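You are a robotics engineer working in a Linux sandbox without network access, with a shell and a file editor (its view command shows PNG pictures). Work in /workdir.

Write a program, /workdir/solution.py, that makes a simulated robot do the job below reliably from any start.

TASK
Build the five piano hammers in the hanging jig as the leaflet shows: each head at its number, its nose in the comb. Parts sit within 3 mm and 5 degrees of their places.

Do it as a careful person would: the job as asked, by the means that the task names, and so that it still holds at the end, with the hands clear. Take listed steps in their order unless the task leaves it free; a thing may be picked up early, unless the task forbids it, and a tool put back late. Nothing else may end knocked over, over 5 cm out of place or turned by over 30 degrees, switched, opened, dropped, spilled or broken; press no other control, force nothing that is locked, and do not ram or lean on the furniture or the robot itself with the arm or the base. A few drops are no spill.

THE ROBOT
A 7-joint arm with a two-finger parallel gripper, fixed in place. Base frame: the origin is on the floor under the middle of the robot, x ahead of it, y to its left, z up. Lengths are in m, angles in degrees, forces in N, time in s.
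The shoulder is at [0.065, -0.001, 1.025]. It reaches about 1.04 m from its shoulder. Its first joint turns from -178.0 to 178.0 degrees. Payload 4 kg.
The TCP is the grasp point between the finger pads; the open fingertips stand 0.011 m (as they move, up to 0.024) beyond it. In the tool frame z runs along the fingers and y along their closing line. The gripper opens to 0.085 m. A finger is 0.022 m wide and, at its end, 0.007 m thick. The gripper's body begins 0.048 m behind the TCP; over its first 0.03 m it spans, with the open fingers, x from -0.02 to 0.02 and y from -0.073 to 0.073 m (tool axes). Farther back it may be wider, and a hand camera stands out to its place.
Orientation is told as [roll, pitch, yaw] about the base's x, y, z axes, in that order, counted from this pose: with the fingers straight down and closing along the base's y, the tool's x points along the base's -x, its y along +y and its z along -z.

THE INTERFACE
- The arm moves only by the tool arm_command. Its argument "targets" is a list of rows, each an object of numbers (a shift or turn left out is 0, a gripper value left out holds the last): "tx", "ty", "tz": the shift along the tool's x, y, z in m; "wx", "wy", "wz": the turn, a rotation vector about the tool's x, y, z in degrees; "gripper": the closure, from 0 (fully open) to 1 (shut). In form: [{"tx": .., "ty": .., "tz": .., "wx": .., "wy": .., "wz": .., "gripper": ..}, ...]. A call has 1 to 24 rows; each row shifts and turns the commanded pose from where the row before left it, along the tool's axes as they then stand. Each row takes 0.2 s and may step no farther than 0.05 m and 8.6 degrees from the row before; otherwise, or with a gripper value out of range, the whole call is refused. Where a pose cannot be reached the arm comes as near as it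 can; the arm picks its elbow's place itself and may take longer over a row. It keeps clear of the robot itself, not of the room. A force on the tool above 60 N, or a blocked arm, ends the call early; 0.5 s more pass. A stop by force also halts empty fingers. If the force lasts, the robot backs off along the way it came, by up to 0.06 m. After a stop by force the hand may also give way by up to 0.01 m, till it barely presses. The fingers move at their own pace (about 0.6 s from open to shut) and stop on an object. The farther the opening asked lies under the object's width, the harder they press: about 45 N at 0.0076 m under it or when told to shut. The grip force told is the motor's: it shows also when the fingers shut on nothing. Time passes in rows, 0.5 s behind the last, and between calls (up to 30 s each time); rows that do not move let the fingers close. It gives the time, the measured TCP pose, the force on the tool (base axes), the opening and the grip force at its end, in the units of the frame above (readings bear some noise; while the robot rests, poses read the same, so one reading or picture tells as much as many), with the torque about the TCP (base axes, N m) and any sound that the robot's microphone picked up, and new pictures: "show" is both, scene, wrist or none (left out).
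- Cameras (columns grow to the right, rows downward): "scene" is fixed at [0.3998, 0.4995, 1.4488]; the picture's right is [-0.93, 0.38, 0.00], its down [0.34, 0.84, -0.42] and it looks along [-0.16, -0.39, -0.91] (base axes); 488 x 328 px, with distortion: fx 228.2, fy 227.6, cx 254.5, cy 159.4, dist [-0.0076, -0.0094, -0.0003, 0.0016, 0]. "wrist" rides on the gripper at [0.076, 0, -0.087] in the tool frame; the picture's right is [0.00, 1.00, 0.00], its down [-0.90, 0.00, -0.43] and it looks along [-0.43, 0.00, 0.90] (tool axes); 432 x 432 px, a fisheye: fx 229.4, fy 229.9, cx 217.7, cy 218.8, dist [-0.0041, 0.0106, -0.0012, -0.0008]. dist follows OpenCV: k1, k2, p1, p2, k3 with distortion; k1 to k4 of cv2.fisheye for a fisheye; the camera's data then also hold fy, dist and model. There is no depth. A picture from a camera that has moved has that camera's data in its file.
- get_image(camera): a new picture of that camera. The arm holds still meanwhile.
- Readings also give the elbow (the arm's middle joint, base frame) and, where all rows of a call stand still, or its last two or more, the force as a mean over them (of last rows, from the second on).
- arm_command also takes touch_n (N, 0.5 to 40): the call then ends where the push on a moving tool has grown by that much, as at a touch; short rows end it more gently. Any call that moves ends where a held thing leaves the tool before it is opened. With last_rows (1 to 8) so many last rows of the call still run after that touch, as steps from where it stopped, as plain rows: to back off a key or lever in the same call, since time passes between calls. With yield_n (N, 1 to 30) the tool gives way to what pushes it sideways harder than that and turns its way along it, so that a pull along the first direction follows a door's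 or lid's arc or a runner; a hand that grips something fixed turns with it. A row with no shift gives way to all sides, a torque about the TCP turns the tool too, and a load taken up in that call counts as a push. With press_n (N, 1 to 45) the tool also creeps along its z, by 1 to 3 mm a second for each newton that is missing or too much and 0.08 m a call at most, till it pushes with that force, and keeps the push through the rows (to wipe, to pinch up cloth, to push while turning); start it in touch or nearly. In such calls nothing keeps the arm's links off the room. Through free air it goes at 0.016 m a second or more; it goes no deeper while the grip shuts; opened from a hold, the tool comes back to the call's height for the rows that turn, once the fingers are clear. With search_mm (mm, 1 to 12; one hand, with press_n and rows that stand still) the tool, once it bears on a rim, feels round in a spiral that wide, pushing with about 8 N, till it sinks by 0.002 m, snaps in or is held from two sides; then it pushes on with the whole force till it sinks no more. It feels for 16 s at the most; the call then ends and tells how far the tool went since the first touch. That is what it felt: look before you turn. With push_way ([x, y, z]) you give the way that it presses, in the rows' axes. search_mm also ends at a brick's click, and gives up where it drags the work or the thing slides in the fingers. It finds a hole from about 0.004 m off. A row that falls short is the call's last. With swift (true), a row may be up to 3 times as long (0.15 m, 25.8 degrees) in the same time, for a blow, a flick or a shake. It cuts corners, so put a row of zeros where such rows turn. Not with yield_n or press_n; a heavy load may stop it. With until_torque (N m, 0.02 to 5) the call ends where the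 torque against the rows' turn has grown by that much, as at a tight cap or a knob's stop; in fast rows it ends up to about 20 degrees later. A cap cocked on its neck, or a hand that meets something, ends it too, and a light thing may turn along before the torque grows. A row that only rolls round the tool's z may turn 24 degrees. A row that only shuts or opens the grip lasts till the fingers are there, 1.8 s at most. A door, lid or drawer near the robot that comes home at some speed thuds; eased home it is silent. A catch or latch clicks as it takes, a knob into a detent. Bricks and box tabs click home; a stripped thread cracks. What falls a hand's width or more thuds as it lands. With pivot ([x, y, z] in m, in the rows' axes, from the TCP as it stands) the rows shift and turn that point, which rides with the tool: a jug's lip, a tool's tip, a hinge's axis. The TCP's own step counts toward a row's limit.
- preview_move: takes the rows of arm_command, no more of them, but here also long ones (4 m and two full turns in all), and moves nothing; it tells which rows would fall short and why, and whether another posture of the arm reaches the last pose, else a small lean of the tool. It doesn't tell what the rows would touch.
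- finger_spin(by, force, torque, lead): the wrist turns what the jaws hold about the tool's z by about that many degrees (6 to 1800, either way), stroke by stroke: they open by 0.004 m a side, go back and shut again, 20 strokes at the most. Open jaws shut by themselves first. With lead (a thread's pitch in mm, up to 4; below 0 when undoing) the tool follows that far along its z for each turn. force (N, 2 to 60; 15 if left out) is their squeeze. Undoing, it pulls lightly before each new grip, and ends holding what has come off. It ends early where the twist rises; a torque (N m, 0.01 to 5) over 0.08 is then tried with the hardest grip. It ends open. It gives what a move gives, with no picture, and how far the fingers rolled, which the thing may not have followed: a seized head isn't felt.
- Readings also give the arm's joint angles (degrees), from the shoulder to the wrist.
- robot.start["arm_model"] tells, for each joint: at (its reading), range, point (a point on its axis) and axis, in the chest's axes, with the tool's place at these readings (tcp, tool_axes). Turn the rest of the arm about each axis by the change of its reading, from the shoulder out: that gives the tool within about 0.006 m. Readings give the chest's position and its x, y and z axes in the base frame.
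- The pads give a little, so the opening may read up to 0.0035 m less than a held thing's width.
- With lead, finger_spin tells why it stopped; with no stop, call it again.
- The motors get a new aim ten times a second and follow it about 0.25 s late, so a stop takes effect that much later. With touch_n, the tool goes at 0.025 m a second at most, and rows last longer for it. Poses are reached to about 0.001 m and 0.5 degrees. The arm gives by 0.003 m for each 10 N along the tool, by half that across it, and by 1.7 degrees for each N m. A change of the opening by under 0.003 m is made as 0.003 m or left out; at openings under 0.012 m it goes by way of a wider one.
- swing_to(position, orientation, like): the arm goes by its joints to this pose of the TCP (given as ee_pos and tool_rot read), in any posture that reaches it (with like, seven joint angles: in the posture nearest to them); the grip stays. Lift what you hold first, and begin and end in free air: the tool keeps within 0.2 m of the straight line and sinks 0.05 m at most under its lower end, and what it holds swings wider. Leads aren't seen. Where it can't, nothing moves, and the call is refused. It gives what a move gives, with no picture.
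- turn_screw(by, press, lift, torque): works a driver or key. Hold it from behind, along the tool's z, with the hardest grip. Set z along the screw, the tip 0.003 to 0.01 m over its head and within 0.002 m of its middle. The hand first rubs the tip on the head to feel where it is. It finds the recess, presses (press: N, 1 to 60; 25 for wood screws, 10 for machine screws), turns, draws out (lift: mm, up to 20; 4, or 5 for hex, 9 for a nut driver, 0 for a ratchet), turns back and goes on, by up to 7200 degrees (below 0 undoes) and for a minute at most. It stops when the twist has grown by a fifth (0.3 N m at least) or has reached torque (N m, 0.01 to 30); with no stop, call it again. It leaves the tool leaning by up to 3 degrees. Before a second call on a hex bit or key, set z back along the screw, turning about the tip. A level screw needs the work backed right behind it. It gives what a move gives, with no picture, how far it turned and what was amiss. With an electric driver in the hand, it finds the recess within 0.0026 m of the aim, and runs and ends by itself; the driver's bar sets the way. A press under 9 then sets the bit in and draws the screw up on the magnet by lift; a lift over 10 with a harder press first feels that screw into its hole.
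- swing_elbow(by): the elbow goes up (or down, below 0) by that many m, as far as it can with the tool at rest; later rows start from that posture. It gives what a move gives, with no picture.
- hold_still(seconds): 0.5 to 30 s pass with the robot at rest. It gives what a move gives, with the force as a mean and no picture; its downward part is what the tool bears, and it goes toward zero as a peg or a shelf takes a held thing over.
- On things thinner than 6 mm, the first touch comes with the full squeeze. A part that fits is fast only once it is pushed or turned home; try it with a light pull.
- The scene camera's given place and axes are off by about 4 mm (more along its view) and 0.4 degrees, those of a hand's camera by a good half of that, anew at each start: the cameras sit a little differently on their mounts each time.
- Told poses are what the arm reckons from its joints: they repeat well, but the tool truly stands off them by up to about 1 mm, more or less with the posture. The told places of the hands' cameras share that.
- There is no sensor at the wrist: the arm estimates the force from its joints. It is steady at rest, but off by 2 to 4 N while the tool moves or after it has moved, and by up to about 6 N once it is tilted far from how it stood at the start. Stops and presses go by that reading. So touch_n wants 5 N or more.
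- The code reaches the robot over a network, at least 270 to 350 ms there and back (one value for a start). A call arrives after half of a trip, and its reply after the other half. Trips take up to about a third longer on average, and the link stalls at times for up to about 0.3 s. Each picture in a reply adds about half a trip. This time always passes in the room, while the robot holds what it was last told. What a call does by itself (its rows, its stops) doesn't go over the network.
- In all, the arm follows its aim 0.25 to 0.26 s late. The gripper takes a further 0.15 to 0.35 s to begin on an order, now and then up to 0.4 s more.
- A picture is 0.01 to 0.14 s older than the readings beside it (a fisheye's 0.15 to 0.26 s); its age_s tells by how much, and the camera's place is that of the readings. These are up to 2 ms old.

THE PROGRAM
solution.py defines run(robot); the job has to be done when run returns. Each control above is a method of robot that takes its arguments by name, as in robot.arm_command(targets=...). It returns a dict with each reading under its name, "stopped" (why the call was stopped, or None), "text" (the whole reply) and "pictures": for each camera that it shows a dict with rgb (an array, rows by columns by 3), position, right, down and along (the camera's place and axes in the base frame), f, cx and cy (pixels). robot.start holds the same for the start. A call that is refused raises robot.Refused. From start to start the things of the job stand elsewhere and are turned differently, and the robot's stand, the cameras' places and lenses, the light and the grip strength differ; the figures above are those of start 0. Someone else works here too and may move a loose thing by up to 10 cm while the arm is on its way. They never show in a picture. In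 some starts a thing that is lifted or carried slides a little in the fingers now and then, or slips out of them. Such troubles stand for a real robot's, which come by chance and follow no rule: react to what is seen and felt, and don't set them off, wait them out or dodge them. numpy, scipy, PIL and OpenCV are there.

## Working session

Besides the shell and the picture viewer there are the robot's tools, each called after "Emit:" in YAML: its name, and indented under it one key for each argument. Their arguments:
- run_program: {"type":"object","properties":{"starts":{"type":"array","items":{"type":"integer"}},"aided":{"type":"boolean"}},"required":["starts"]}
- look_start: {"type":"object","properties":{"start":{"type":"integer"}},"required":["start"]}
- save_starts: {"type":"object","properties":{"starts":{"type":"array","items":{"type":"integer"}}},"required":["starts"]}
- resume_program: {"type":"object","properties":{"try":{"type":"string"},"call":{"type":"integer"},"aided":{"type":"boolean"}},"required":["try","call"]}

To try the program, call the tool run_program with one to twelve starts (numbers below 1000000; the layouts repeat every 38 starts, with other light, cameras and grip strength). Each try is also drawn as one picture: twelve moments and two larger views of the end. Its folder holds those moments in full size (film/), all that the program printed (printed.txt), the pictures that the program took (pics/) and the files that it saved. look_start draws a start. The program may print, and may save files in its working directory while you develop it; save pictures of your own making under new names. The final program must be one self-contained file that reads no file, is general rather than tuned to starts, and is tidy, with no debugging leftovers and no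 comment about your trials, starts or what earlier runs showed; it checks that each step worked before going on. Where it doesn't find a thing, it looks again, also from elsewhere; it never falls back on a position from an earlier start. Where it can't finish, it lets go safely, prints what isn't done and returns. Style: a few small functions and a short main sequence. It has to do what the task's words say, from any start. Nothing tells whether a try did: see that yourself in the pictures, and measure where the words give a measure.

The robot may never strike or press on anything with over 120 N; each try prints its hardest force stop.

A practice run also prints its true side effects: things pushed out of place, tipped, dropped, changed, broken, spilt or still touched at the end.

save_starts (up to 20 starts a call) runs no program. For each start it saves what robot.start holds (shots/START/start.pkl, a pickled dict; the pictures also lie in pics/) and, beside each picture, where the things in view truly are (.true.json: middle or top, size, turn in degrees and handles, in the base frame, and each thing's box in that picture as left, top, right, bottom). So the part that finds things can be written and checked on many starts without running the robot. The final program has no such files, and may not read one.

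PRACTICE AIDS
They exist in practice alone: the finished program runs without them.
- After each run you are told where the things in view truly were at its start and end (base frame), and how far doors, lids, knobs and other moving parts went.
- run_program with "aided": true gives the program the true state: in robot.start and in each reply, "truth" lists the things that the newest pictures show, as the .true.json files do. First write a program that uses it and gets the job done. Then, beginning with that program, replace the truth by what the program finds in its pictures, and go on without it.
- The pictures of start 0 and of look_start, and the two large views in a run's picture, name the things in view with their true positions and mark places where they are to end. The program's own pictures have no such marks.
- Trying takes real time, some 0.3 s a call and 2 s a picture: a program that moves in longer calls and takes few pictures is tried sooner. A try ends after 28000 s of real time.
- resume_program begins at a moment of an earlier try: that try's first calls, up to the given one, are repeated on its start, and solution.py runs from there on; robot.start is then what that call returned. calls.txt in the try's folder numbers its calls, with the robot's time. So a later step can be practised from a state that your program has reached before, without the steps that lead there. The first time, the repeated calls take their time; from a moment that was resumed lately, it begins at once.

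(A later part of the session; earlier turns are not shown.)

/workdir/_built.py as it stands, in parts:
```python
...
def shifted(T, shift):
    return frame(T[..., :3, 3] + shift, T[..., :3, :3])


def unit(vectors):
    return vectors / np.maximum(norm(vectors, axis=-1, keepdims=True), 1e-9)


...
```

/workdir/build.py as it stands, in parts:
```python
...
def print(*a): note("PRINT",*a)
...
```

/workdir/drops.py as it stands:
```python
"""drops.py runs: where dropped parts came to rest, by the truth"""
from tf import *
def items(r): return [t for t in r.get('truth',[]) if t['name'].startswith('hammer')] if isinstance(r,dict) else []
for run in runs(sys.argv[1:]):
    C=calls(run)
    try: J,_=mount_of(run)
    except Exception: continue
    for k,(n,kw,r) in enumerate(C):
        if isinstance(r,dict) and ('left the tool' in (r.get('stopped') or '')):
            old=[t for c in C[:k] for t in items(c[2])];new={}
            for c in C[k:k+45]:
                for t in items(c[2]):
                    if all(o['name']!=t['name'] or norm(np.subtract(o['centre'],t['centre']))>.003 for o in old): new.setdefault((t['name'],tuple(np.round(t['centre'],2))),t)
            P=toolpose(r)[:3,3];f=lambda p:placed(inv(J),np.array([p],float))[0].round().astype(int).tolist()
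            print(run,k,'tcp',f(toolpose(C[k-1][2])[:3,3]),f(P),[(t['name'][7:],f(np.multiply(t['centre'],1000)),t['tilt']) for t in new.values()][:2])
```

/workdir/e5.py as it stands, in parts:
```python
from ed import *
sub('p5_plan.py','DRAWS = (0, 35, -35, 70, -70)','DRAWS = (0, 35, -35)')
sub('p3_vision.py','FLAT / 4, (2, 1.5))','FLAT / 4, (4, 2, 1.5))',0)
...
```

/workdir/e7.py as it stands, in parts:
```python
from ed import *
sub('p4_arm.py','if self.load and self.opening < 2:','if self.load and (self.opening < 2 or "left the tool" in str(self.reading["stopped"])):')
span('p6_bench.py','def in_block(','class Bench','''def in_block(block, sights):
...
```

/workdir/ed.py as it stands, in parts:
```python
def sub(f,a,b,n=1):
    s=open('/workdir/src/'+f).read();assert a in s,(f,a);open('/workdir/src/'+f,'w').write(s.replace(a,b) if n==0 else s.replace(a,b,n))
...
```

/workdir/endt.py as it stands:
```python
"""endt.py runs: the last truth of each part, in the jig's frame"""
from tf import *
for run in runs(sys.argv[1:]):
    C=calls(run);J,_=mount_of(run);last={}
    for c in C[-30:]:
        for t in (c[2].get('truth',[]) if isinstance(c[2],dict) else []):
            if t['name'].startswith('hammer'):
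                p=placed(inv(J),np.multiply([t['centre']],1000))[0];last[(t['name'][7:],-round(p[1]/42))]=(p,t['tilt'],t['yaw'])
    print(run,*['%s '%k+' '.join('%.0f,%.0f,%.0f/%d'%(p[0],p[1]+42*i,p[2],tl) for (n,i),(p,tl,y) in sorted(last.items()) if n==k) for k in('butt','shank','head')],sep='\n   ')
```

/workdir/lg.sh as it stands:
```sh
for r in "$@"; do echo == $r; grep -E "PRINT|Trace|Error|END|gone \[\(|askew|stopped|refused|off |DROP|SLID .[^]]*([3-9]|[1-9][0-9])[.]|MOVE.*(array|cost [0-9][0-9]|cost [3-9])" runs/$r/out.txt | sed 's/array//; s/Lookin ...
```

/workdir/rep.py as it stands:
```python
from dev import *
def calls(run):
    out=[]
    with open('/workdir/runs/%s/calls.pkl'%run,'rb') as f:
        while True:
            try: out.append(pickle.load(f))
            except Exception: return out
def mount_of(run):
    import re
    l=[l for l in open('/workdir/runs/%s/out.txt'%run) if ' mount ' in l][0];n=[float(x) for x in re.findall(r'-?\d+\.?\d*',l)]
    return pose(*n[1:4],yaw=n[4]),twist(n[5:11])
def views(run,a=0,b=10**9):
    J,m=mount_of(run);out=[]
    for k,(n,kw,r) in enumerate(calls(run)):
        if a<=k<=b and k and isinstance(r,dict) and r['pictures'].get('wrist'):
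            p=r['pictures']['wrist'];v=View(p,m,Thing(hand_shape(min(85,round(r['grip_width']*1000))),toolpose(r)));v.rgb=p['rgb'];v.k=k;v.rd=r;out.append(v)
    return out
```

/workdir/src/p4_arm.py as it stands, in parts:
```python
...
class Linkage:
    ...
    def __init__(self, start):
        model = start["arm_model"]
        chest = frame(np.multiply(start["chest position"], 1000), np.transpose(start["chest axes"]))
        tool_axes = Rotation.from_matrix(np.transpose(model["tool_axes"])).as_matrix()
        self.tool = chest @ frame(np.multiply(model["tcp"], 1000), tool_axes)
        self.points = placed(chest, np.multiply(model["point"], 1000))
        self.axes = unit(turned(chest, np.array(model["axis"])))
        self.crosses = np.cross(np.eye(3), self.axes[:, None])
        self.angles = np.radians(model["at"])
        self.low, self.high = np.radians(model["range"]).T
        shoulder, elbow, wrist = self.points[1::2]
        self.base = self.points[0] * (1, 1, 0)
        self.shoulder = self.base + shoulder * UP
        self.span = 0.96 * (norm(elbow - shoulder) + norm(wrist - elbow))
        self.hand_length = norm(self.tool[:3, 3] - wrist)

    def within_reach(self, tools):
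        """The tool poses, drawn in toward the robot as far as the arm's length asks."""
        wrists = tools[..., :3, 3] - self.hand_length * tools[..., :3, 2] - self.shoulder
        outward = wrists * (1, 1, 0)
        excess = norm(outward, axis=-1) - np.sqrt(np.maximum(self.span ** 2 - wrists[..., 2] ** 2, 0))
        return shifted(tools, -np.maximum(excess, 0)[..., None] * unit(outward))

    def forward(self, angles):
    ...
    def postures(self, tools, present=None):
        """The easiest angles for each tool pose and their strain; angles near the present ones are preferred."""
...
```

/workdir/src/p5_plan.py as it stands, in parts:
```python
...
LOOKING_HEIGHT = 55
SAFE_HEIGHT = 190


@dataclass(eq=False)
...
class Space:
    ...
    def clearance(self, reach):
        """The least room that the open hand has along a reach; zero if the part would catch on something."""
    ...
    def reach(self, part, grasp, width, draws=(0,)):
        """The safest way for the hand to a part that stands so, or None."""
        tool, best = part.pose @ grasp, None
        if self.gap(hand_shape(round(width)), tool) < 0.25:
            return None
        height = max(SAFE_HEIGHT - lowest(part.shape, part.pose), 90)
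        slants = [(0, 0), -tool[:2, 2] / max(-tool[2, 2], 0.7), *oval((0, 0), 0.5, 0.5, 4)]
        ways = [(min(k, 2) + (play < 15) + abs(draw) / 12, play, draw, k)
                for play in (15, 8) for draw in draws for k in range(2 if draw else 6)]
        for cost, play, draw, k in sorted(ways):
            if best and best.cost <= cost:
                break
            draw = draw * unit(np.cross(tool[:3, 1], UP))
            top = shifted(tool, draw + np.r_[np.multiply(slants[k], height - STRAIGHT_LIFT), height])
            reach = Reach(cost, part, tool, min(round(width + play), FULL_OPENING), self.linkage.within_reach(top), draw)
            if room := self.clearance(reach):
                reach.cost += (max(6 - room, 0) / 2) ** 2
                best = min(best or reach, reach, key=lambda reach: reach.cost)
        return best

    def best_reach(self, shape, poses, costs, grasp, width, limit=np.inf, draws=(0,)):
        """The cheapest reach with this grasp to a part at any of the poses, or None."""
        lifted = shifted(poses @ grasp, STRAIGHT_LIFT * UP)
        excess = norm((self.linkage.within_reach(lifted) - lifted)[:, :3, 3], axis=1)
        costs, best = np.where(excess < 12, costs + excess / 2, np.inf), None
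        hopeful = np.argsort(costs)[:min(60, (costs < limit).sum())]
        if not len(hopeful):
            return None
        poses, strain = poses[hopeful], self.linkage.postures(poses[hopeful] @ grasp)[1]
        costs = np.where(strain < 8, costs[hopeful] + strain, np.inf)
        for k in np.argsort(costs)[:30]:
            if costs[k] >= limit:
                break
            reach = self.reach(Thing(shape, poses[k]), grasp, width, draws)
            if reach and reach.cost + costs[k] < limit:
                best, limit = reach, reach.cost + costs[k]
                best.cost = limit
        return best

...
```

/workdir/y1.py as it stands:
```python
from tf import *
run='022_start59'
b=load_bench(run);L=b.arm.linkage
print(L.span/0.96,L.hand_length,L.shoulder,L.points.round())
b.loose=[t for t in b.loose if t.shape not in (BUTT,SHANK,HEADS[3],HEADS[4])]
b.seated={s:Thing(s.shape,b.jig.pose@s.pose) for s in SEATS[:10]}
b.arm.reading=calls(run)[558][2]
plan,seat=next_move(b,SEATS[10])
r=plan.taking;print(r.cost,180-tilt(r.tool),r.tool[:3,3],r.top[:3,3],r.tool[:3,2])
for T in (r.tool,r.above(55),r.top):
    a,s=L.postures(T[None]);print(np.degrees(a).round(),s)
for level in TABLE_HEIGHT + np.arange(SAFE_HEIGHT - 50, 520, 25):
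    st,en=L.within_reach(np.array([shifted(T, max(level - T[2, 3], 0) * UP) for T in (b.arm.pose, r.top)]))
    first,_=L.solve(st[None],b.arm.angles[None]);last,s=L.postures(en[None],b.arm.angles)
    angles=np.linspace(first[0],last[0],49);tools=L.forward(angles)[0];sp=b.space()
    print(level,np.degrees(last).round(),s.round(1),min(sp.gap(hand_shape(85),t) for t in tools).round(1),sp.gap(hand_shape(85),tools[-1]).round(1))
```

```bash
cd /workdir && export OMP_NUM_THREADS=1 OPENBLAS_NUM_THREADS=1 && python - <<'E'
from ed import sub
sub('p4_arm.py','''        self.span = 0.96 * (norm(elbow - shoulder) + norm(wrist - elbow))
''','''        self.folded, self.stretched = np.multiply((0.36, 0.96), norm(elbow - shoulder) + norm(wrist - elbow))
''')
sub('p4_arm.py','''"""The tool poses, drawn in toward the robot as far as the arm's length asks."""''','''"""The tool poses, shifted toward the robot or away from it as far as the elbow's range asks."""''')
sub('p4_arm.py','''        outward = wrists * (1, 1, 0)
        excess = norm(outward, axis=-1) - np.sqrt(np.maximum(self.span ** 2 - wrists[..., 2] ** 2, 0))
        return shifted(tools, -np.maximum(excess, 0)[..., None] * unit(outward))
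''','''        outward, farthest = wrists * (1, 1, 0), np.sqrt(np.maximum(self.stretched ** 2 - wrists[..., 2:] ** 2, 0))
        return shifted(tools, np.clip(norm(outward, axis=-1, keepdims=True), self.folded, farthest) * unit(outward) - outward)
''')
sub('p5_plan.py','''            if room := self.clearance(reach):
''','''            if (room := self.clearance(reach)) and self.linkage.postures(reach.top[None])[1] < MOST_STRAIN:
''')
sub('p5_plan.py','strain < 8, costs','strain < MOST_STRAIN, costs')
sub('p5_plan.py','SAFE_HEIGHT = 190\n','SAFE_HEIGHT = 190\nMOST_STRAIN = 8\n')
E
python build.py; sed -i 's/print(L.span.*//' y1.py; sed -i '/^for level/,$d' y1.py; python y1.py; cat tp.py | head -30; grep -E "^\[(59[0-9]|60[0-9]|[4-7][0-9][0-9])\]" runs/022_start53/out.txt | grep -vE "still\?|press|gone \[\]" | sed -n '/slipped\|within/,$p' | cut -c1-150 | head -50
```

```text
11.357967283386085 38.04759509660195 [ 546.24 -137.01  773.82] [ 546.24 -137.01  949.91] [-0.57 -0.23 -0.79]
[[-5. 69.  3. 51. 15. 94. 25.]] [0.02]
[[-5. 65.  3. 50. 15. 99. 26.]] [0.02]
[[ -0.  58.  17.  43.   7. 112.  36.]] [0.84]
"""tp.py runs: plans the whole job on the saved benches"""
from tf import *
def plan_all(b,verbose=False):
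    out=[]
    for _ in range(30):
        seats=open_seats(b)
        if not seats: break
        t0=time.process_time()
        try: plan,seat=next_move(b,seats[0])
        except Setback as e: out.append('FAIL %s'%e);break
        dt=time.process_time()-t0
        b.loose.remove(plan.part)
        if seat: b.seated[seat]=Thing(seat.shape,b.jig.pose@seat.pose)
        else: b.loose.append(Thing(plan.part.shape,plan.placing.part.pose,int(tilt(plan.placing.part.pose)>30)))
        s='%s>%s c%.0f/%.0f l%.0f/%.0f'%(plan.part.shape.name.replace('head ','h')[:3],seat.name.split()[1] if seat else 'T%.0f'%tilt(plan.placing.part.pose),plan.taking.cost,plan.placing.cost,180-tilt(plan.taking.tool),180-tilt(plan.placing.tool))
        if plan.contact is not CONTACTS[plan.part.shape][0]: s+=' w%.0f'%plan.contact.width
        if dt>2: s+=' %.0fs'%dt
        if verbose or not seat or plan.placing.cost>5 or dt>2: out.append(s)
    return out
def one(run):
    t0=time.process_time();o=plan_all(load_bench(run),len(sys.argv)==2 and '*' not in sys.argv[1])
    print(run[2:].replace('_start',':'),'%.0fs'%(time.process_time()-t0),*o,sep=' | ',flush=True)
if __name__=='__main__': Pool(2).map(one,runs(sys.argv[1:]),1)
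[599] PRINT Looking again, because no part for shank 88 is within reach.
[640]    fit shank [ 564. -320.  752.] tilt 68 colour 0.38 edges 0.31 views 5
[640]    fit shank [ 568. -322.  749.] tilt 69 colour 0.34 edges 0.36 views 5
[640]    fit shank [ 526. -372.  743.] tilt 90 colour -0.00 edges 0.79 views 5
[640]    fit shank [ 539. -373.  743.] tilt 90 colour 0.00 edges 0.81 views 5
[640]    fit shank [ 531. -124.  743.] tilt 90 colour 0.00 edges 0.00 views 0
[640]    fit shank [ 400. -320.  743.] tilt 90 colour 0.01 edges 0.62 views 5
[640]    fit shank [479.  82. 798.] tilt 180 colour 0.70 edges 0.95 views 5
[640]   found shank [  0. 162.  58.] tilt 180
[640] MOVE shank to shank 88 t 1543.1 w 5.7 cost 0.0 0.3 lean 0 0
[649]   inspect [ 0.6 -0.2  0.   0.  -0.3  0. ] low 0.3 edges 0.83
[652]   at [-0.4 -0.4  0.4  0.1 -0.3 -0.2]
[653]   gripped 0.0055 force [2.4, 0.8, 1.3]
[656]   stopped: the held thing left the tool; the commanded pose is now the measured one
[656] PRINT Looking again, because the shank slipped out of the fingers.
[710]    fit shank [506.  17. 755.] tilt 90 colour 0.20 edges 0.70 views 5
[710]   found shank [27. 97. 15.] tilt 90
[710] MOVE shank to shank 88 t 1783.6 w 5.7 cost 10.2 11.6 lean 40 50
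[719]   inspect [ 0.1 -0.2  0.3  0.  -1.   0.2] low 11.6 edges 0.86
[727]   at [ 1.5  0.1 -1.8  0.1 -0.4 -0.3]
[728]   gripped 0.0053 force [0.8, -0.4, 1.2]
[728]   carried high
[738]   load  [-0.2 -0.4  0.   0.1 -0.6 -0.1] 0.85
[739]   load  [-0.  -0.1  0.  -0.   0.   0.1] 0.90
[739]   jig [-0.67  0.79  0.21  0.01  0.   -0.04] 0.71
[739]   under [ 0.01 -0.18  0.03  0.12  0.13  0.27] mouth [ 0.06 -0.23  0.03] 0.74
[742]   at [ 1.  -0.4] [-0.   0.3]
[757]   short -0.1
[763]   seated [-1.1  0.7  0.1  0.3  0.1 -0. ] 0.81
[763] MOVE head 1 to head 1 t 1893.3 w 10.6 cost 0.1 1.2 lean 3 0
[772]   inspect [ 0.6  0.2 -0.3 -0.8  0.1  0.3] low 17.8 edges 0.85
[775]   at [-0.1 -0.6  0.3 -0.1 -0.3  0.4]
[776]   gripped 0.0107 force [1.3, -0.8, 0.2]
[779]   carried at 187 60
[784]   load  [-0.4 -0.   0.3  0.1 -0.1 -0.2] 0.64
[785]   load  [-0.2  0.   0.3 -0.  -0.1 -0.1] 0.69
[785]   jig [ 0.31 -0.4  -0.13  0.   -0.    0.09] 0.77
[785]   under [-1.3  -0.36  0.61 -0.16  0.41 -0.09] mouth [-0.51 -0.06  0.61] 0.77
[788]   at [ 0.2 -0.7] [-0.2  0.7]
```

```bash
cd /workdir && awk -F'[][]' '$2>=330 && $2<=600' runs/022_start53/out.txt | grep -vE "still\?|press|gone \[\]|  at |jig \[|under|load|carried|short|seated" | cut -c1-140 | head -50; python drops.py 022_start53
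```

```text
[332] MOVE shank to shank 1 t 739.4 w 5.7 cost 0.0 0.3 lean 0 0
[341]   inspect [-0.4  0.2  0.   0.3  0.2 -0. ] low 6.0 edges 0.78
[345]   gripped 0.0055 force [2.6, 0.4, 1.1]
[348]   stopped: the held thing left the tool; the commanded pose is now the measured one
[348] PRINT Looking again, because the shank slipped out of the fingers.
[374]    fit shank [ 375. -468.  743.] tilt 90 colour 0.49 edges 0.62 views 4
[374]   found shank [-104. -388.    3.] tilt 90
[374] MOVE shank to shank 1 t 869.4 w 5.7 cost 0.0 0.3 lean 0 0
[382]   inspect [-1.4 -0.7  0.  -0.2  0.8 -0. ] low 6.0 edges 0.70
[386]   gripped 0.0055 force [1.5, 0.7, 2.4]
[387]   stopped: stopped in row 4: the held thing left the tool; the commanded pose is now the measured one
[387] PRINT Looking again, because the shank slipped out of the fingers.
[415]   found shank [-46. 203.  64.] tilt 0
[415] MOVE shank to shank 1 t 1003.1 w 5.7 cost 0.0 0.3 lean 0 0
[422]   inspect [-1.  -1.2  0.  -0.7  0.7 -0. ] low 6.0 edges 0.73
[426]   gripped 0.0055 force [0.8, -0.2, 0.7]
[460] MOVE shank to shank 22 t 1094.7 w 5.7 cost 0.0 0.3 lean 0 0
[469]   inspect [-1.6 -1.2  0.  -0.4  0.8  0. ] low 6.0 edges 0.70
[473]   gripped 0.0055 force [1.7, -2.1, 1.0]
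[507] MOVE shank to shank 44 t 1192.1 w 5.7 cost 0.0 0.4 lean 0 0
[516]   inspect [-0.6 -1.3  0.  -0.7  0.3 -0. ] low 6.0 edges 0.70
[520]   gripped 0.0055 force [2.8, 0.7, 0.7]
[553] MOVE shank to shank 66 t 1287.5 w 5.7 cost 0.0 0.4 lean 0 0
[562]   inspect [-2.  -0.5  0.  -0.1  0.8 -0. ] low 6.0 edges 0.69
[566]   gripped 0.0055 force [0.3, 0.1, 0.0]
[599] PRINT Looking again, because no part for shank 88 is within reach.
022_start53 348 tcp [-6, 199, 182] [-1, 158, 192] [('shank', [1, 162, 58], 0)]
022_start53 387 tcp [-46, 202, 127] [-46, 202, 157] [('shank', [-45, 202, 92], 1), ('shank', [-46, 203, 118], 0)]
022_start53 656 tcp [1, 163, 308] [6, 144, 308] [('shank', [27, 97, 17], 88)]
```

View /workdir/runs/022_start53/film.png

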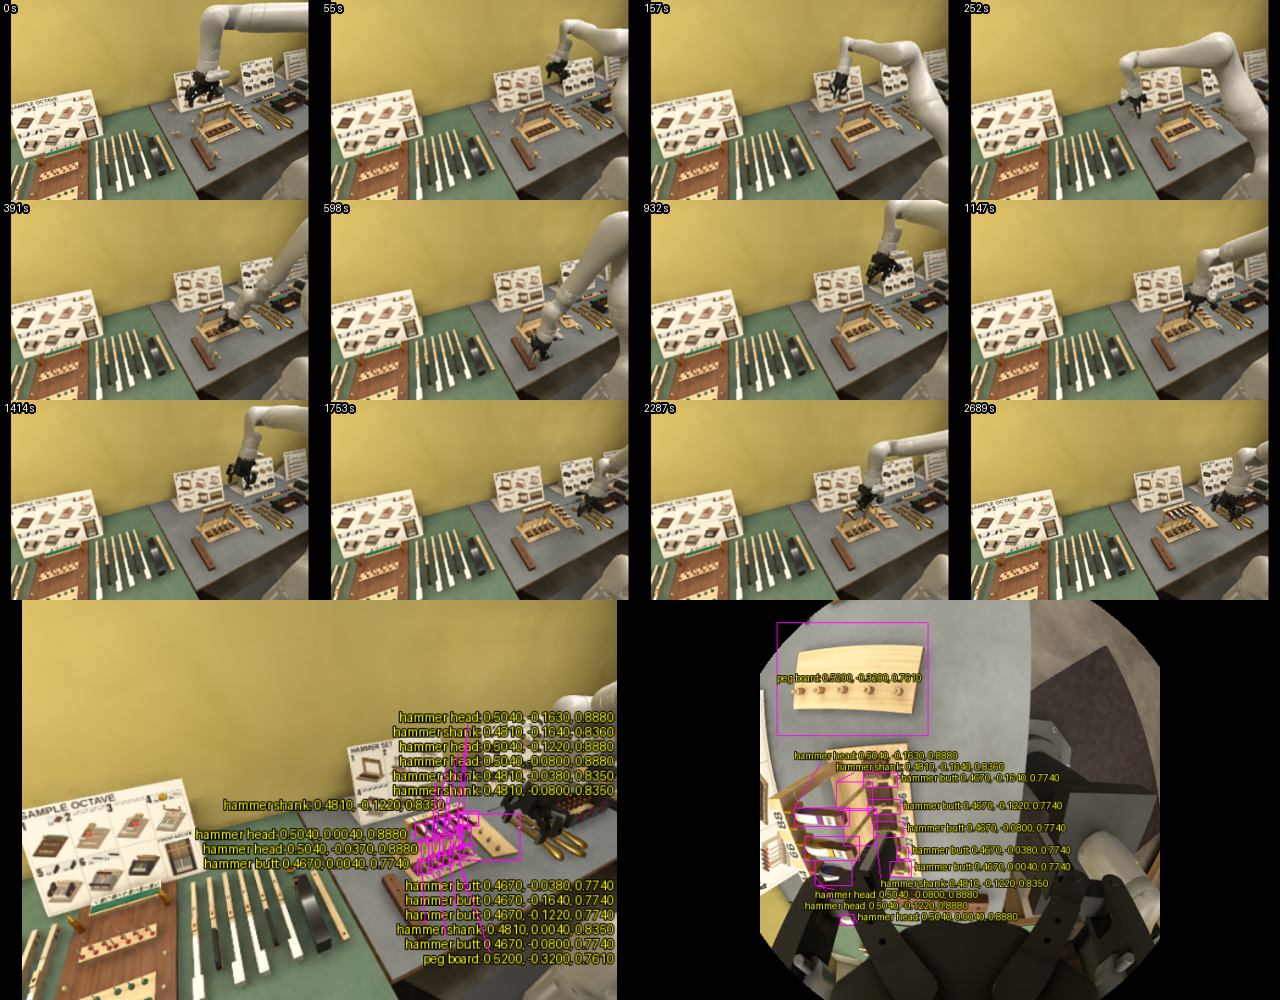

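```bash
cd /workdir && export OMP_NUM_THREADS=1 OPENBLAS_NUM_THREADS=1 && python - <<'E'
import os
d={}
for f in sorted(os.listdir('bn')):
    r=f[:-4];d[int(r.split('start')[1])%38]=r
print(len(d),sorted(d));open('v/benches.txt','w').write(' '.join(d[k] for k in sorted(d)))
E
sed -i 's/Pool(2)/Pool(1)/' tp.py; time timeout 560 python tp.py $(cat v/benches.txt) | cut -c1-260
```

```text
18 [0, 1, 2, 3, 4, 5, 6, 7, 8, 9, 10, 11, 14, 15, 19, 21, 30, 37]
6:76 | 37s | h1>T0 c6/18 l24/30 w77 9s | h22>T0 c12/23 l45/45 w77 17s
5:39 | 38s | h1>T0 c3/14 l10/5 w10 3s | but>1 c0/1 l5/5 4s | but>22 c0/1 l10/10 4s | but>44 c0/0 l10/10 5s | but>66 c0/0 l10/10 4s | but>T0 c1/11 l0/0 w48 9s
0:154 | 26s | but>T0 c0/10 l0/0 3s | but>66 c0/0 l10/10 3s | but>T0 c3/13 l20/20 6s
0:155 | 49s | but>T0 c2/13 l15/15 w48 9s | h22>T0 c1/13 l8/20 | but>1 c0/1 l10/10 3s | but>22 c0/1 l10/10 6s | but>44 c0/0 l10/10 5s | but>T0 c0/10 l0/0 6s | but>T0 c0/10 l0/0 5s | h1>T0 c2/11 l10/5 w10 5s
5:42 | 36s | but>44 c1/1 l20/20 5s | but>66 c0/0 l10/10 4s | but>T0 c0/10 l0/0 6s | h1>1 c3/4 l10/25 6s | h22>22 c0/1 l2/10 3s
1:195 | 60s | h1>T0 c0/10 l10/5 | but>22 c1/1 l15/15 3s | but>44 c1/1 l15/15 4s | but>T0 c0/9 l0/0 8s | but>T0 c1/11 l0/0 w48 4s | h22>T0 c13/25 l60/35 w77 25s
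5:44 | 40s | h1>T0 c8/18 l18/10 w77 12s | but>44 c0/1 l10/10 4s | but>66 c0/0 l10/10 3s | but>T0 c0/9 l0/0 7s
5:45 | 25s | but>44 c0/0 l10/10 3s | but>66 c1/1 l10/10 3s | but>T0 c0/10 l0/0 4s
5:46 | 41s | h22>T0 c0/11 l7/5 | but>22 c4/5 l10/10 9s | h1>T0 c4/15 l9/5 w10 15s | h1>1 c1/1 l15/15 3s
1:199 | 52s | h1>T90 c6/27 l22/5 w14 9s | but>22 c0/1 l10/10 3s | but>44 c0/1 l10/10 3s | but>66 c2/2 l10/10 3s | but>T0 c0/10 l0/0 4s | h1>T0 c12/22 l45/45 w77 19s
5:48 | 25s | but>1 c0/0 l10/10 3s | but>22 c1/2 l5/5 3s | but>44 c0/1 l5/5 3s | but>66 c0/1 l10/10 3s | but>T0 c0/10 l10/10 5s
1:163 | 37s | h1>T90 c5/27 l16/5 w77 12s | h1>T0 c12/22 l40/50 w77 14s
1:166 | 39s | h22>T0 c2/12 l7/5 4s | h1>T90 c6/28 l19/5 w77 10s | but>22 c2/3 l10/10 4s | but>44 c1/1 l10/10 3s | but>66 c2/2 l10/10 3s | but>T0 c0/10 l5/5 5s | h1>T0 c11/22 l55/35 w77 3s
real	9m20.012s
user	0m0.441s
sys	0m0.056s
```

Emit:
run_program:
  starts: [65,69,72,73,114]
  aided: true

```text
start 65: the program ran to its end; ended at 1609 s after 807 calls; force stops 0; side effects: none; picture: runs/023_start65/film.png
truly, at the start (base frame, m): hammer butt middle [0.241, -0.523, 0.758], turned 131.0 degrees; hammer shank middle [0.226, -0.273, 0.803], turned -174.0 degrees; hammer head middle [-0.08, -0.378, 0.752], turned 16.0 degrees; hammer butt middle [0.022, -0.318, 0.758], turned -37.0 degrees; hammer shank middle [0.23, -0.313, 0.803], turned -174.0 degrees; hammer head middle [-0.059, -0.255, 0.754], turned -168.0 degrees; hammer butt middle [0.33, -0.193, 0.758], turned -103.0 degrees; hammer shank middle [0.235, -0.352, 0.803], turned -174.0 degrees; hammer head middle [-0.175, -0.456, 0.778], turned 95.0 degrees; hammer butt middle [0.089, -0.284, 0.758], turned 37.0 degrees; hammer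 shank middle [0.239, -0.392, 0.803], turned -174.0 degrees; hammer head middle [-0.188, -0.324, 0.778], turned 95.0 degrees; hammer butt middle [0.326, -0.431, 0.758], turned -21.0 degrees; hammer shank middle [0.244, -0.432, 0.803], turned -174.0 degrees; hammer head middle [-0.184, -0.368, 0.778], turned 95.0 degrees; treble key block middle [0.527, -0.362, 0.784], turned -180.0 degrees
truly, at the end (base frame, m): hammer butt middle [0.07, -0.367, 0.774], turned 180.0 degrees; hammer shank middle [-0.014, -0.381, 0.835], turned -90.0 degrees; hammer head middle [0.154, -0.404, 0.888], turned 179.0 degrees; hammer butt middle [0.154, -0.367, 0.774], turned -180.0 degrees; hammer shank middle [0.028, -0.381, 0.835], turned -90.0 degrees; hammer head middle [0.112, -0.404, 0.888], turned -180.0 degrees; hammer butt middle [-0.014, -0.367, 0.774], turned -180.0 degrees; hammer head middle [0.071, -0.404, 0.888], turned -180.0 degrees; hammer butt middle [0.112, -0.367, 0.774], turned 180.0 degrees; hammer head middle [0.028, -0.404, 0.888], turned -180.0 degrees; hammer butt middle [0.028, -0.367, 0.774], turned 180.0 degrees; hammer head middle [-0.014, -0.404, 0.888], turned -179.0 degrees; peg board middle [-0.181, -0.368, 0.761], turned -175.0 degrees; shank block middle [0.234, -0.35, 0.754], turned -174.0 degrees; soft pedal middle [-0.325, -0.341, 0.748], turned 180.0 degrees; sustain pedal middle [-0.389, -0.319, 0.748], turned 180.0 degrees

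start 69: the program ran to its end; ended at 1867 s after 901 calls; force stops 0; side effects: none; picture: runs/023_start69/film.png
truly, at the start (base frame, m): hammer butt middle [0.308, 0.114, 0.758], turned -153.0 degrees; hammer shank middle [0.359, 0.304, 0.803], turned -85.0 degrees; hammer head middle [0.519, -0.196, 0.756], turned 155.0 degrees; hammer butt middle [0.457, 0.38, 0.758], turned 121.0 degrees; hammer shank middle [0.399, 0.308, 0.803], turned -85.0 degrees; hammer head middle [0.309, -0.1, 0.759], turned 49.0 degrees; hammer butt middle [0.542, 0.387, 0.758], turned 46.0 degrees; hammer shank middle [0.438, 0.311, 0.803], turned -85.0 degrees; hammer head middle [0.481, -0.083, 0.778], turned -176.0 degrees; hammer butt middle [0.31, 0.219, 0.758], turned -174.0 degrees; hammer shank middle [0.478, 0.315, 0.803], turned -85.0 degrees; hammer head middle [0.349, -0.093, 0.778], turned -176.0 degrees; hammer butt middle [0.593, 0.377, 0.758], turned -15.0 degrees; hammer shank middle [0.518, 0.319, 0.803], turned -85.0 degrees; hammer head middle [0.393, -0.09, 0.778], turned -176.0 degrees; shank block middle [0.438, 0.311, 0.754], turned -85.0 degrees
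truly, at the end (base frame, m): hammer butt middle [0.467, 0.204, 0.774], turned -90.0 degrees; hammer shank middle [0.481, 0.036, 0.836], turned 119.0 degrees; hammer head middle [0.504, 0.204, 0.888], turned -90.0 degrees; hammer butt middle [0.467, 0.12, 0.774], turned -90.0 degrees; hammer shank middle [0.481, 0.078, 0.836], turned 120.0 degrees; hammer head middle [0.504, 0.162, 0.888], turned -89.0 degrees; hammer butt middle [0.467, 0.078, 0.774], turned -90.0 degrees; hammer shank middle [0.481, 0.12, 0.835], turned -149.0 degrees; hammer head middle [0.504, 0.12, 0.888], turned -90.0 degrees; hammer butt middle [0.467, 0.162, 0.774], turned -90.0 degrees; hammer shank middle [0.481, 0.204, 0.835], turned -150.0 degrees; hammer head middle [0.504, 0.078, 0.888], turned -90.0 degrees; hammer butt middle [0.467, 0.036, 0.774], turned -90.0 degrees; hammer shank middle [0.481, 0.162, 0.835], turned -150.0 degrees; hammer head middle [0.504, 0.036, 0.888], turned -90.0 degrees; peg board middle [0.394, -0.087, 0.761], turned -86.0 degrees

start 72: the program ran to its end; ended at 2012 s after 901 calls; force stops 0; side effects: none; picture: runs/023_start72/film.png
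truly, at the start (base frame, m): hammer butt middle [0.329, -0.276, 0.758], turned -160.0 degrees; hammer shank middle [0.349, -0.348, 0.803], turned -153.0 degrees; hammer head middle [-0.009, -0.414, 0.755], turned -176.0 degrees; hammer butt middle [0.149, -0.306, 0.758], turned -137.0 degrees; hammer shank middle [0.367, -0.384, 0.803], turned -153.0 degrees; hammer head middle [-0.061, -0.208, 0.754], turned 91.0 degrees; hammer butt middle [0.421, -0.227, 0.758], turned -75.0 degrees; hammer shank middle [0.386, -0.419, 0.803], turned -153.0 degrees; hammer head middle [-0.067, -0.462, 0.778], turned 93.0 degrees; hammer butt middle [0.238, -0.576, 0.758], turned 153.0 degrees; hammer shank middle [0.404, -0.455, 0.803], turned -153.0 degrees; hammer head middle [-0.074, -0.331, 0.778], turned 93.0 degrees; hammer butt middle [0.336, -0.573, 0.758], turned 156.0 degrees; hammer shank middle [0.422, -0.49, 0.803], turned -153.0 degrees; hammer head middle [-0.072, -0.374, 0.778], turned 93.0 degrees; peg board middle [-0.07, -0.374, 0.761], turned -177.0 degrees
truly, at the end (base frame, m): hammer butt middle [0.17, -0.367, 0.774], turned 180.0 degrees; hammer shank middle [0.254, -0.381, 0.835], turned -60.0 degrees; hammer head middle [0.255, -0.404, 0.888], turned 180.0 degrees; hammer butt middle [0.254, -0.367, 0.774], turned 180.0 degrees; hammer head middle [0.212, -0.404, 0.888], turned -180.0 degrees; hammer butt middle [0.086, -0.367, 0.774], turned 180.0 degrees; hammer head middle [0.17, -0.404, 0.888], turned -180.0 degrees; hammer butt middle [0.212, -0.367, 0.774], turned -180.0 degrees; hammer shank middle [0.128, -0.381, 0.835], turned -150.0 degrees; hammer head middle [0.127, -0.404, 0.888], turned -179.0 degrees; hammer butt middle [0.128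, -0.367, 0.774], turned 180.0 degrees; hammer shank middle [0.086, -0.381, 0.835], turned -151.0 degrees; hammer head middle [0.086, -0.404, 0.889], turned 179.0 degrees; peg board middle [-0.07, -0.375, 0.761], turned -177.0 degrees; soft pedal middle [-0.225, -0.341, 0.748], turned 180.0 degrees; shank block middle [0.386, -0.42, 0.754], turned -153.0 degrees

start 73: the program ran to its end; ended at 2298 s after 1040 calls; force stops 0; side effects: none; picture: runs/023_start73/film.png
truly, at the start (base frame, m): hammer butt middle [0.292, 0.377, 0.758], turned -16.0 degrees; hammer shank middle [0.379, 0.244, 0.803], turned -71.0 degrees; hammer head middle [0.517, -0.072, 0.754], turned -90.0 degrees; hammer butt middle [0.378, 0.143, 0.758], turned 19.0 degrees; hammer shank middle [0.417, 0.257, 0.803], turned -71.0 degrees; hammer head middle [0.322, -0.176, 0.755], turned -19.0 degrees; hammer butt middle [0.666, 0.359, 0.758], turned -41.0 degrees; hammer shank middle [0.455, 0.269, 0.803], turned -71.0 degrees; hammer head middle [0.535, -0.222, 0.778], turned 161.0 degrees; hammer butt middle [0.606, 0.329, 0.758], turned 176.0 degrees; hammer shank middle [0.493, 0.282, 0.803], turned -71.0 degrees; hammer head middle [0.41, -0.179, 0.778], turned 161.0 degrees; hammer butt middle [0.511, 0.367, 0.758], turned -129.0 degrees; hammer shank middle [0.531, 0.295, 0.803], turned -71.0 degrees; hammer head middle [0.452, -0.194, 0.778], turned 161.0 degrees
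truly, at the end (base frame, m): hammer butt middle [0.467, -0.014, 0.774], turned -90.0 degrees; hammer shank middle [0.481, 0.027, 0.835], turned -60.0 degrees; hammer head middle [0.504, 0.155, 0.888], turned -90.0 degrees; hammer butt middle [0.467, 0.154, 0.774], turned -90.0 degrees; hammer shank middle [0.481, 0.113, 0.835], turned -59.0 degrees; hammer head middle [0.504, 0.113, 0.888], turned -91.0 degrees; hammer butt middle [0.467, 0.028, 0.774], turned -90.0 degrees; hammer shank middle [0.481, 0.154, 0.835], turned 30.0 degrees; hammer head middle [0.504, 0.07, 0.888], turned -90.0 degrees; hammer butt middle [0.467, 0.112, 0.774], turned -90.0 degrees; hammer head middle [0.504, 0.027, 0.888], turned -90.0 degrees; hammer butt middle [0.467, 0.07, 0.774], turned -90.0 degrees; hammer shank middle [0.481, -0.014, 0.836], turned 0.0 degrees; hammer head middle [0.504, -0.014, 0.888], turned -90.0 degrees; peg board middle [0.452, -0.192, 0.761], turned -109.0 degrees; shank block middle [0.453, 0.268, 0.754], turned -72.0 degrees

start 114: the program ran to its end; ended at 1591 s after 798 calls; force stops 0; side effects: none; picture: runs/023_start114/film.png
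truly, at the start (base frame, m): hammer butt middle [0.345, 0.183, 0.758], turned -6.0 degrees; hammer shank middle [0.394, 0.343, 0.803], turned -77.0 degrees; hammer head middle [0.51, 0.062, 0.774], turned -147.0 degrees; hammer butt middle [0.317, 0.291, 0.758], turned -108.0 degrees; hammer shank middle [0.433, 0.352, 0.803], turned -77.0 degrees; hammer head middle [0.368, -0.114, 0.759], turned 118.0 degrees; hammer butt middle [0.302, 0.434, 0.758], turned -126.0 degrees; hammer shank middle [0.472, 0.36, 0.803], turned -77.0 degrees; hammer head middle [0.561, -0.078, 0.778], turned -168.0 degrees; hammer butt middle [0.507, 0.458, 0.758], turned 141.0 degrees; hammer shank middle [0.511, 0.369, 0.803], turned -77.0 degrees; hammer head middle [0.432, -0.105, 0.778], turned -168.0 degrees; hammer butt middle [0.383, 0.211, 0.758], turned 0.0 degrees; hammer shank middle [0.55, 0.378, 0.803], turned -77.0 degrees; hammer head middle [0.475, -0.096, 0.778], turned -168.0 degrees; peg board middle [0.474, -0.095, 0.761], turned -78.0 degrees
truly, at the end (base frame, m): hammer butt middle [0.467, 0.212, 0.774], turned -90.0 degrees; hammer shank middle [0.481, 0.128, 0.835], turned -150.0 degrees; hammer head middle [0.504, 0.254, 0.888], turned -90.0 degrees; hammer butt middle [0.467, 0.17, 0.774], turned -90.0 degrees; hammer shank middle [0.481, 0.213, 0.835], turned -150.0 degrees; hammer head middle [0.504, 0.213, 0.888], turned -91.0 degrees; hammer butt middle [0.467, 0.086, 0.774], turned -90.0 degrees; hammer shank middle [0.481, 0.254, 0.835], turned -150.0 degrees; hammer head middle [0.504, 0.171, 0.888], turned -90.0 degrees; hammer butt middle [0.467, 0.128, 0.774], turned -90.0 degrees; hammer shank middle [0.481, 0.17, 0.835], turned -150.0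 degrees; hammer head middle [0.504, 0.129, 0.888], turned -89.0 degrees; hammer butt middle [0.467, 0.254, 0.774], turned -90.0 degrees; hammer shank middle [0.481, 0.087, 0.836], turned 120.0 degrees; hammer head middle [0.504, 0.087, 0.888], turned -90.0 degrees; peg board middle [0.474, -0.094, 0.761], turned -78.0 degrees
```

```bash
cd /workdir && sh lg.sh 023_start65 023_start69 023_start72 023_start73 023_start114 | grep -v "MOVE.*cost [0-9.]* [0-9.]* lean [0-9] "; python endt.py '023*' | grep -v butt; grep -h "short" runs/02[23]*/out.txt | awk '{print ($3>4)?"miss":"ok"}' | sort | uniq -c
```

```text
== 023_start65
[520] MOVE head 1 to (([-95., 265.,  20.]), 'tilt 0') t 1024.0 w 77.2 cost 11.9 22.4 lean 45 45
[807] PRINT All five hammers stand in the jig.
[807] END cpu 127
== 023_start69
[598] PRINT  there is no room to take the head 22.
[664] MOVE head 22 to (([-140.,   40.,   17.]), 'tilt 0') t 1380.0 w 77.2 cost 11.9 23.0 lean 50 40
[684]   load SLID [ 0.9 -0.2 -1.6 -0.2 -3.   0.2] 0.71
[901] PRINT All five hammers stand in the jig.
[901] END cpu 143
== 023_start72
[100] PRINT  there is no room to take the head 1.
[578] MOVE head 1 to (([ 190., -215.,   20.]), 'tilt 0') t 1259.2 w 77.2 cost 14.8 24.6 lean 54 35
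[617] PRINT  the head 1 did not stay as it was put.
[901] PRINT All five hammers stand in the jig.
[901] END cpu 210
== 023_start73
[31] MOVE head 1 to (([-125.,  -65.,    5.]), 'tilt 90') t 99.6 w 39.6 cost 4.7 26.5 lean 10 5
[524] MOVE head 1 to (([-140.,   70.,   20.]), 'tilt 0') t 1064.5 w 77.2 cost 11.8 23.7 lean 40 50
[544]   stopped: stopped in row 4: the held thing left the tool; the commanded pose is now the measured one
[544] PRINT  the head 1 slipped out of the fingers.
[625] PRINT  the head 22 is not where it seemed to be.
[684]   stopped: the held thing left the tool; the commanded pose is now the measured one
[684] PRINT  the head 22 slipped out of the fingers.
[751] MOVE head 22 to (([-140.,   55.,   17.]), 'tilt 0') t 1737.5 w 77.2 cost 13.0 24.8 lean 50 40
[853]   load SLID [ -0.5  -0.1  -0.1  -0.  -12.7  -0.2] 0.74
[1040] PRINT All five hammers stand in the jig.
[1040] END cpu 194
== 023_start114
[31] MOVE head 1 to (([ 175., -230.,   20.]), 'tilt 0') t 100.3 w 77.2 cost 6.1 17.7 lean 23 30
[559] MOVE head 22 to (([-140.,  -20.,   18.]), 'tilt 0') t 1102.6 w 77.2 cost 12.2 24.0 lean 45 45
[798] PRINT All five hammers stand in the jig.
[798] END cpu 146
023_start114
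   shank 2,-2,95/1 2,-1,95/2 2,-2,95/1 1,-2,95/1 1,-1,96/2
   head 25,-2,148/6 25,-1,148/5 25,-1,148/5 24,-1,148/4 24,-1,148/5
023_start65
   shank 2,0,95/2 2,0,95/2 2,1,95/1 2,0,95/1 2,0,95/2
   head 25,0,148/6 25,0,148/6 25,1,148/5 25,0,148/4 25,0,148/5
023_start69
   shank 1,1,95/2 1,1,95/2 1,1,95/2 1,1,96/1 1,1,96/2
   head 24,1,148/6 24,1,148/6 24,1,148/5 24,1,148/4 24,1,148/5
023_start72
   shank 1,-0,95/1 1,-0,95/1 1,-0,95/1 1,-0,95/2 1,-0,95/1
   head 24,1,148/5 24,-0,148/5 24,-0,148/5 24,-1,148/5 24,-0,149/4
023_start73
   shank 2,-0,95/1 1,1,95/2 1,-0,95/1 1,-1,95/1 1,-0,96/2
   head 25,1,148/6 24,1,148/5 24,-0,148/6 24,-1,148/5 24,-0,148/5
      6 miss
    150 ok
```

```bash
cd /workdir && f(){ awk -F'[][]' -v a=$2 -v b=$3 '$2>=a && $2<=b' runs/$1/out.txt | grep -vE "still\?|press|gone \[\]|  at |jig \[|under|carried|short|seated" | cut -c1-140 | head -$4; echo; }; f 023_start69 585 665 8; f 023_start72 88 130 8; f 023_start72 578 660 12; f 023_start73 540 760 30
```

```text
[590] MOVE head 22 to (array([-140.,   70.,    5.]), 'tilt 90') t 1184.2 w 33.6 cost 7.0 26.7 lean 7 5
[598]   inspect [ 0.6 -0.7  0.1 -1.  -0.1 -0.3] low 12.3 edges 0.78
[598] PRINT Looking again, because there is no room to take the head 22.
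[626] MOVE head 22 to (array([-140.,   70.,    5.]), 'tilt 90') t 1300.7 w 33.6 cost 7.1 27.0 lean 6 5
[634]   inspect [-0.6  2.1 -0.1 -0.  -0.1 -1.3] low 14.6 edges 0.78
[638]   gripped 0.034 force [-3.1, 1.1, -0.7]
[646]   load  [-0.4  0.5 -0.   0.3  0.   0.6] 0.75
[664] MOVE head 22 to (array([-140.,   40.,   17.]), 'tilt 0') t 1380.0 w 77.2 cost 11.9 23.0 lean 50 40

[92] MOVE head 1 to (array([ 190., -155.,    8.]), 'tilt 90') t 241.3 w 77.2 cost 6.5 28.0 lean 7 20
[100]   inspect [ 0.1  1.1 -0.2  3.6 -0.2 -0.8] low 0.7 edges 0.77
[100] PRINT Looking again, because there is no room to take the head 1.
[129] MOVE head 1 to (array([ 190., -200.,    8.]), 'tilt 90') t 383.4 w 77.2 cost 6.9 28.4 lean 6 25

[578] MOVE head 1 to (array([ 190., -215.,   20.]), 'tilt 0') t 1259.2 w 77.2 cost 14.8 24.6 lean 54 35
[586]   inspect [-0.  -0.4 -0.2  5.1  0.7  0.5] low -2.4 edges 0.81
[590]   gripped 0.0772 force [1.0, 1.1, 3.9]
[600]   load  [-0.1 -0.6  0.3  0.2  1.2  0.1] 0.70
[617]    fit head 1 [ -51. -572.  756.] tilt 15 colour 0.82 edges 0.61 views 3
[617]    fit head 1 [ -51. -572.  756.] tilt 15 colour 0.83 edges 0.62 views 3
[617]    fit head 1 [ -51. -572.  756.] tilt 15 colour 0.83 edges 0.61 views 3
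[617]    fit head 1 [ -51. -572.  756.] tilt 15 colour 0.83 edges 0.61 views 3
[617]    fit head 1 [ -51. -572.  756.] tilt 15 colour 0.82 edges 0.61 views 3
[617]    fit head 1 [ -51. -572.  756.] tilt 15 colour 0.83 edges 0.61 views 3
[617]    fit head 1 [ -51. -572.  756.] tilt 15 colour 0.83 edges 0.61 views 3
[617]    fit head 1 [ -51. -572.  756.] tilt 15 colour 0.83 edges 0.61 views 3

[544]   stopped: stopped in row 4: the held thing left the tool; the commanded pose is now the measured one
[544] PRINT Looking again, because the head 1 slipped out of the fingers.
[574]    fit head 1 [352. 132. 756.] tilt 15 colour 0.70 edges 0.74 views 5
[574]   found head 1 [-127.   62.   16.] tilt 15
[574] MOVE head 1 to head 1 t 1243.3 w 10.6 cost 0.4 0.9 lean 5 10
[581]   inspect [ 0.7 -0.1 -0.2  0.   0.   0.1] low 0.0 edges 0.87
[585]   gripped 0.0109 force [0.2, 1.8, -0.8]
[594]   load  [-0.3 -0.2  1.  -0.2 -0.1  0.1] 0.62
[595]   load  [-0.4  0.   0.5 -0.1 -0.5 -0. ] 0.66
[616] MOVE head 22 to (array([-140.,   70.,    8.]), 'tilt 90') t 1334.4 w 14.4 cost 3.9 25.6 lean 3 10
[625]   inspect [-0.  -0.7 -0.7  1.1  0.1  0.2] low -0.3 edges 0.24
[625]    fit head 22 [ 321. -175.  754.] tilt 90 colour -0.80 edges 0.24 views 4
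[625] PRINT Looking again, because the head 22 is not where it seemed to be.
[668]    fit head 22 [ 313. -110.  745.] tilt 90 colour 0.88 edges 0.79 views 5
[668]   found head 22 [-167. -180.    5.] tilt 90
[668] MOVE head 22 to (array([-140.,   55.,    5.]), 'tilt 90') t 1518.7 w 33.6 cost 4.5 24.7 lean 0 0
[676]   inspect [-0.1  0.   0.4 -0.   0.1 -0. ] low 0.0 edges 0.83
[680]   gripped 0.0341 force [0.2, 2.5, 0.2]
[684]   stopped: the held thing left the tool; the commanded pose is now the measured one
[684] PRINT Looking again, because the head 22 slipped out of the fingers.
[714]    fit head 22 [349.  88. 745.] tilt 90 colour 0.81 edges 0.83 views 5
[714]   found head 22 [-130.   18.    5.] tilt 90
[714] MOVE head 22 to (array([-140.,   55.,    5.]), 'tilt 90') t 1667.7 w 14.4 cost 4.0 23.5 lean 0 0
[721]   inspect [-0.1  0.   0.   0.  -0.3  0. ] low 0.0 edges 0.82
[725]   gripped 0.0139 force [0.6, 1.3, -0.4]
[733]   load  [-0.1 -0.2  0.9  0.1  1.  -0.1] 0.82
[751] MOVE head 22 to (array([-140.,   55.,   17.]), 'tilt 0') t 1737.5 w 77.2 cost 13.0 24.8 lean 50 40
[759]   inspect [-0.2  0.   0.2  0.  -0.5  0. ] low -0.0 edges 0.85
```

```bash
cd /workdir && export OMP_NUM_THREADS=1 && python - <<'E'
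from rep import *
C=calls('023_start73');last=None
for k,(n,kw,r) in enumerate(C[:670]):
    if not isinstance(r,dict): continue
    for t in r.get('truth',[]):
        c=np.multiply(t['centre'],1000)
        if t['name']=='hammer head' and c[0]<360 and c[1]<-80:
            s=(tuple(c.round()),t['tilt'],t['yaw'])
            if s!=last: print(k,s,r['ee_pos']);last=s
            seen=k
    if 560<k<626 and n!='arm_command' or 616<=k<=626: print('   ',k,n,seen,r['ee_pos'],r['joint angles'][:4],r['elbow'])
E
awk -F'[][]' '$2>=574 && $2<=626' runs/023_start73/out.txt | grep -E "still.*head 22"
```

```text
0 ((np.float64(322.0), np.float64(-176.0), np.float64(755.0)), 90, -19.0) [0.1375, 0.35, 1.1508]
    562 swing_to 562 [0.3489, 0.17, 0.9602] [28.4, 9.7, -2.4, 113.0] [0.1248, 0.029, 1.4401]
    564 swing_to 564 [0.3992, 0.2398, 0.9998] [41.8, 13.8, 0.2, 100.4] [0.1382, 0.063, 1.433]
    566 swing_to 566 [0.3947, 0.2541, 0.9886] [41.4, 16.6, 1.3, 97.9] [0.1541, 0.076, 1.4281]
    567 swing_to 567 [0.3896, 0.27, 0.9799] [40.5, 19.5, 1.7, 95.3] [0.1699, 0.0871, 1.421]
    569 swing_to 569 [0.6097, 0.2208, 1.0299] [22.3, 41.1, 1.6, 49.2] [0.318, 0.0999, 1.3421]
    571 swing_to 571 [0.4799, 0.0294, 0.955] [4.9, 20.4, 1.2, 99.1] [0.207, 0.0071, 1.4189]
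    573 swing_to 573 [0.3497, -0.0302, 0.9598] [-2.8, 3.9, 4.0, 120.0] [0.0889, -0.0069, 1.4448]
    576 swing_to 576 [0.3719, 0.1219, 0.9597] [15.3, 12.0, -2.9, 110.4] [0.1461, 0.018, 1.4359]
    588 swing_to 588 [0.3973, 0.1478, 0.8961] [8.7, 24.9, -15.1, 107.0] [0.2341, 0.0209, 1.4068]
    589 swing_to 589 [0.4224, 0.1543, 0.9636] [1.0, 25.8, -28.2, 93.5] [0.2401, -0.003, 1.4051]
    616 arm_command 616 [0.4826, 0.1545, 0.9617] [0.8, 32.6, -27.7, 82.7] [0.285, -0.0029, 1.3811]
    617 arm_command 617 [0.4821, 0.1539, 0.9986] [1.0, 31.3, -28.4, 77.8] [0.2759, -0.0018, 1.3858]
    618 arm_command 618 [0.4821, 0.1539, 0.9983] [1.0, 31.4, -28.4, 77.8] [0.2767, -0.0019, 1.3858]
    619 swing_to 619 [0.4331, -0.044, 0.9807] [-17.3, 16.8, -13.7, 100.1] [0.1731, -0.041, 1.428]
    620 swing_to 620 [0.2996, -0.1696, 0.9587] [-30.9, 2.1, 5.5, 122.4] [0.0711, -0.0132, 1.4448]
    621 arm_command 621 [0.3007, -0.1698, 0.9576] [-30.8, 2.3, 5.4, 122.3] [0.0721, -0.0138, 1.4451]
622 ((np.float64(314.0), np.float64(-114.0), np.float64(745.0)), 90, 172.0) [0.2998, -0.1699, 0.8237]
    622 arm_command 622 [0.2998, -0.1699, 0.8237] [-35.2, 20.2, 0.8, 135.6] [0.1757, -0.0878, 1.4202]
623 ((np.float64(314.0), np.float64(-110.0), np.float64(745.0)), 90, 175.0) [0.3093, -0.1412, 0.824]
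    623 arm_command 623 [0.3093, -0.1412, 0.824] [-29.4, 19.7, 1.0, 136.8] [0.181, -0.074, 1.421]
    624 arm_command 624 [0.2914, -0.1978, 0.8231] [-41.1, 21.4, 0.3, 133.5] [0.1723, -0.1051, 1.4169]
    625 arm_command 625 [0.3, -0.1695, 0.824] [-36.2, 20.3, 0.1, 135.6] [0.1741, -0.0901, 1.42]
    626 arm_command 626 [0.3002, -0.1693, 0.9586] [-35.1, 2.2, 1.0, 122.3] [0.0699, -0.014, 1.4451]
[574]    still? head 22 4 0.87
[574]    still? head 22 4 0.87
[621]    still? head 22 1 0.91
```

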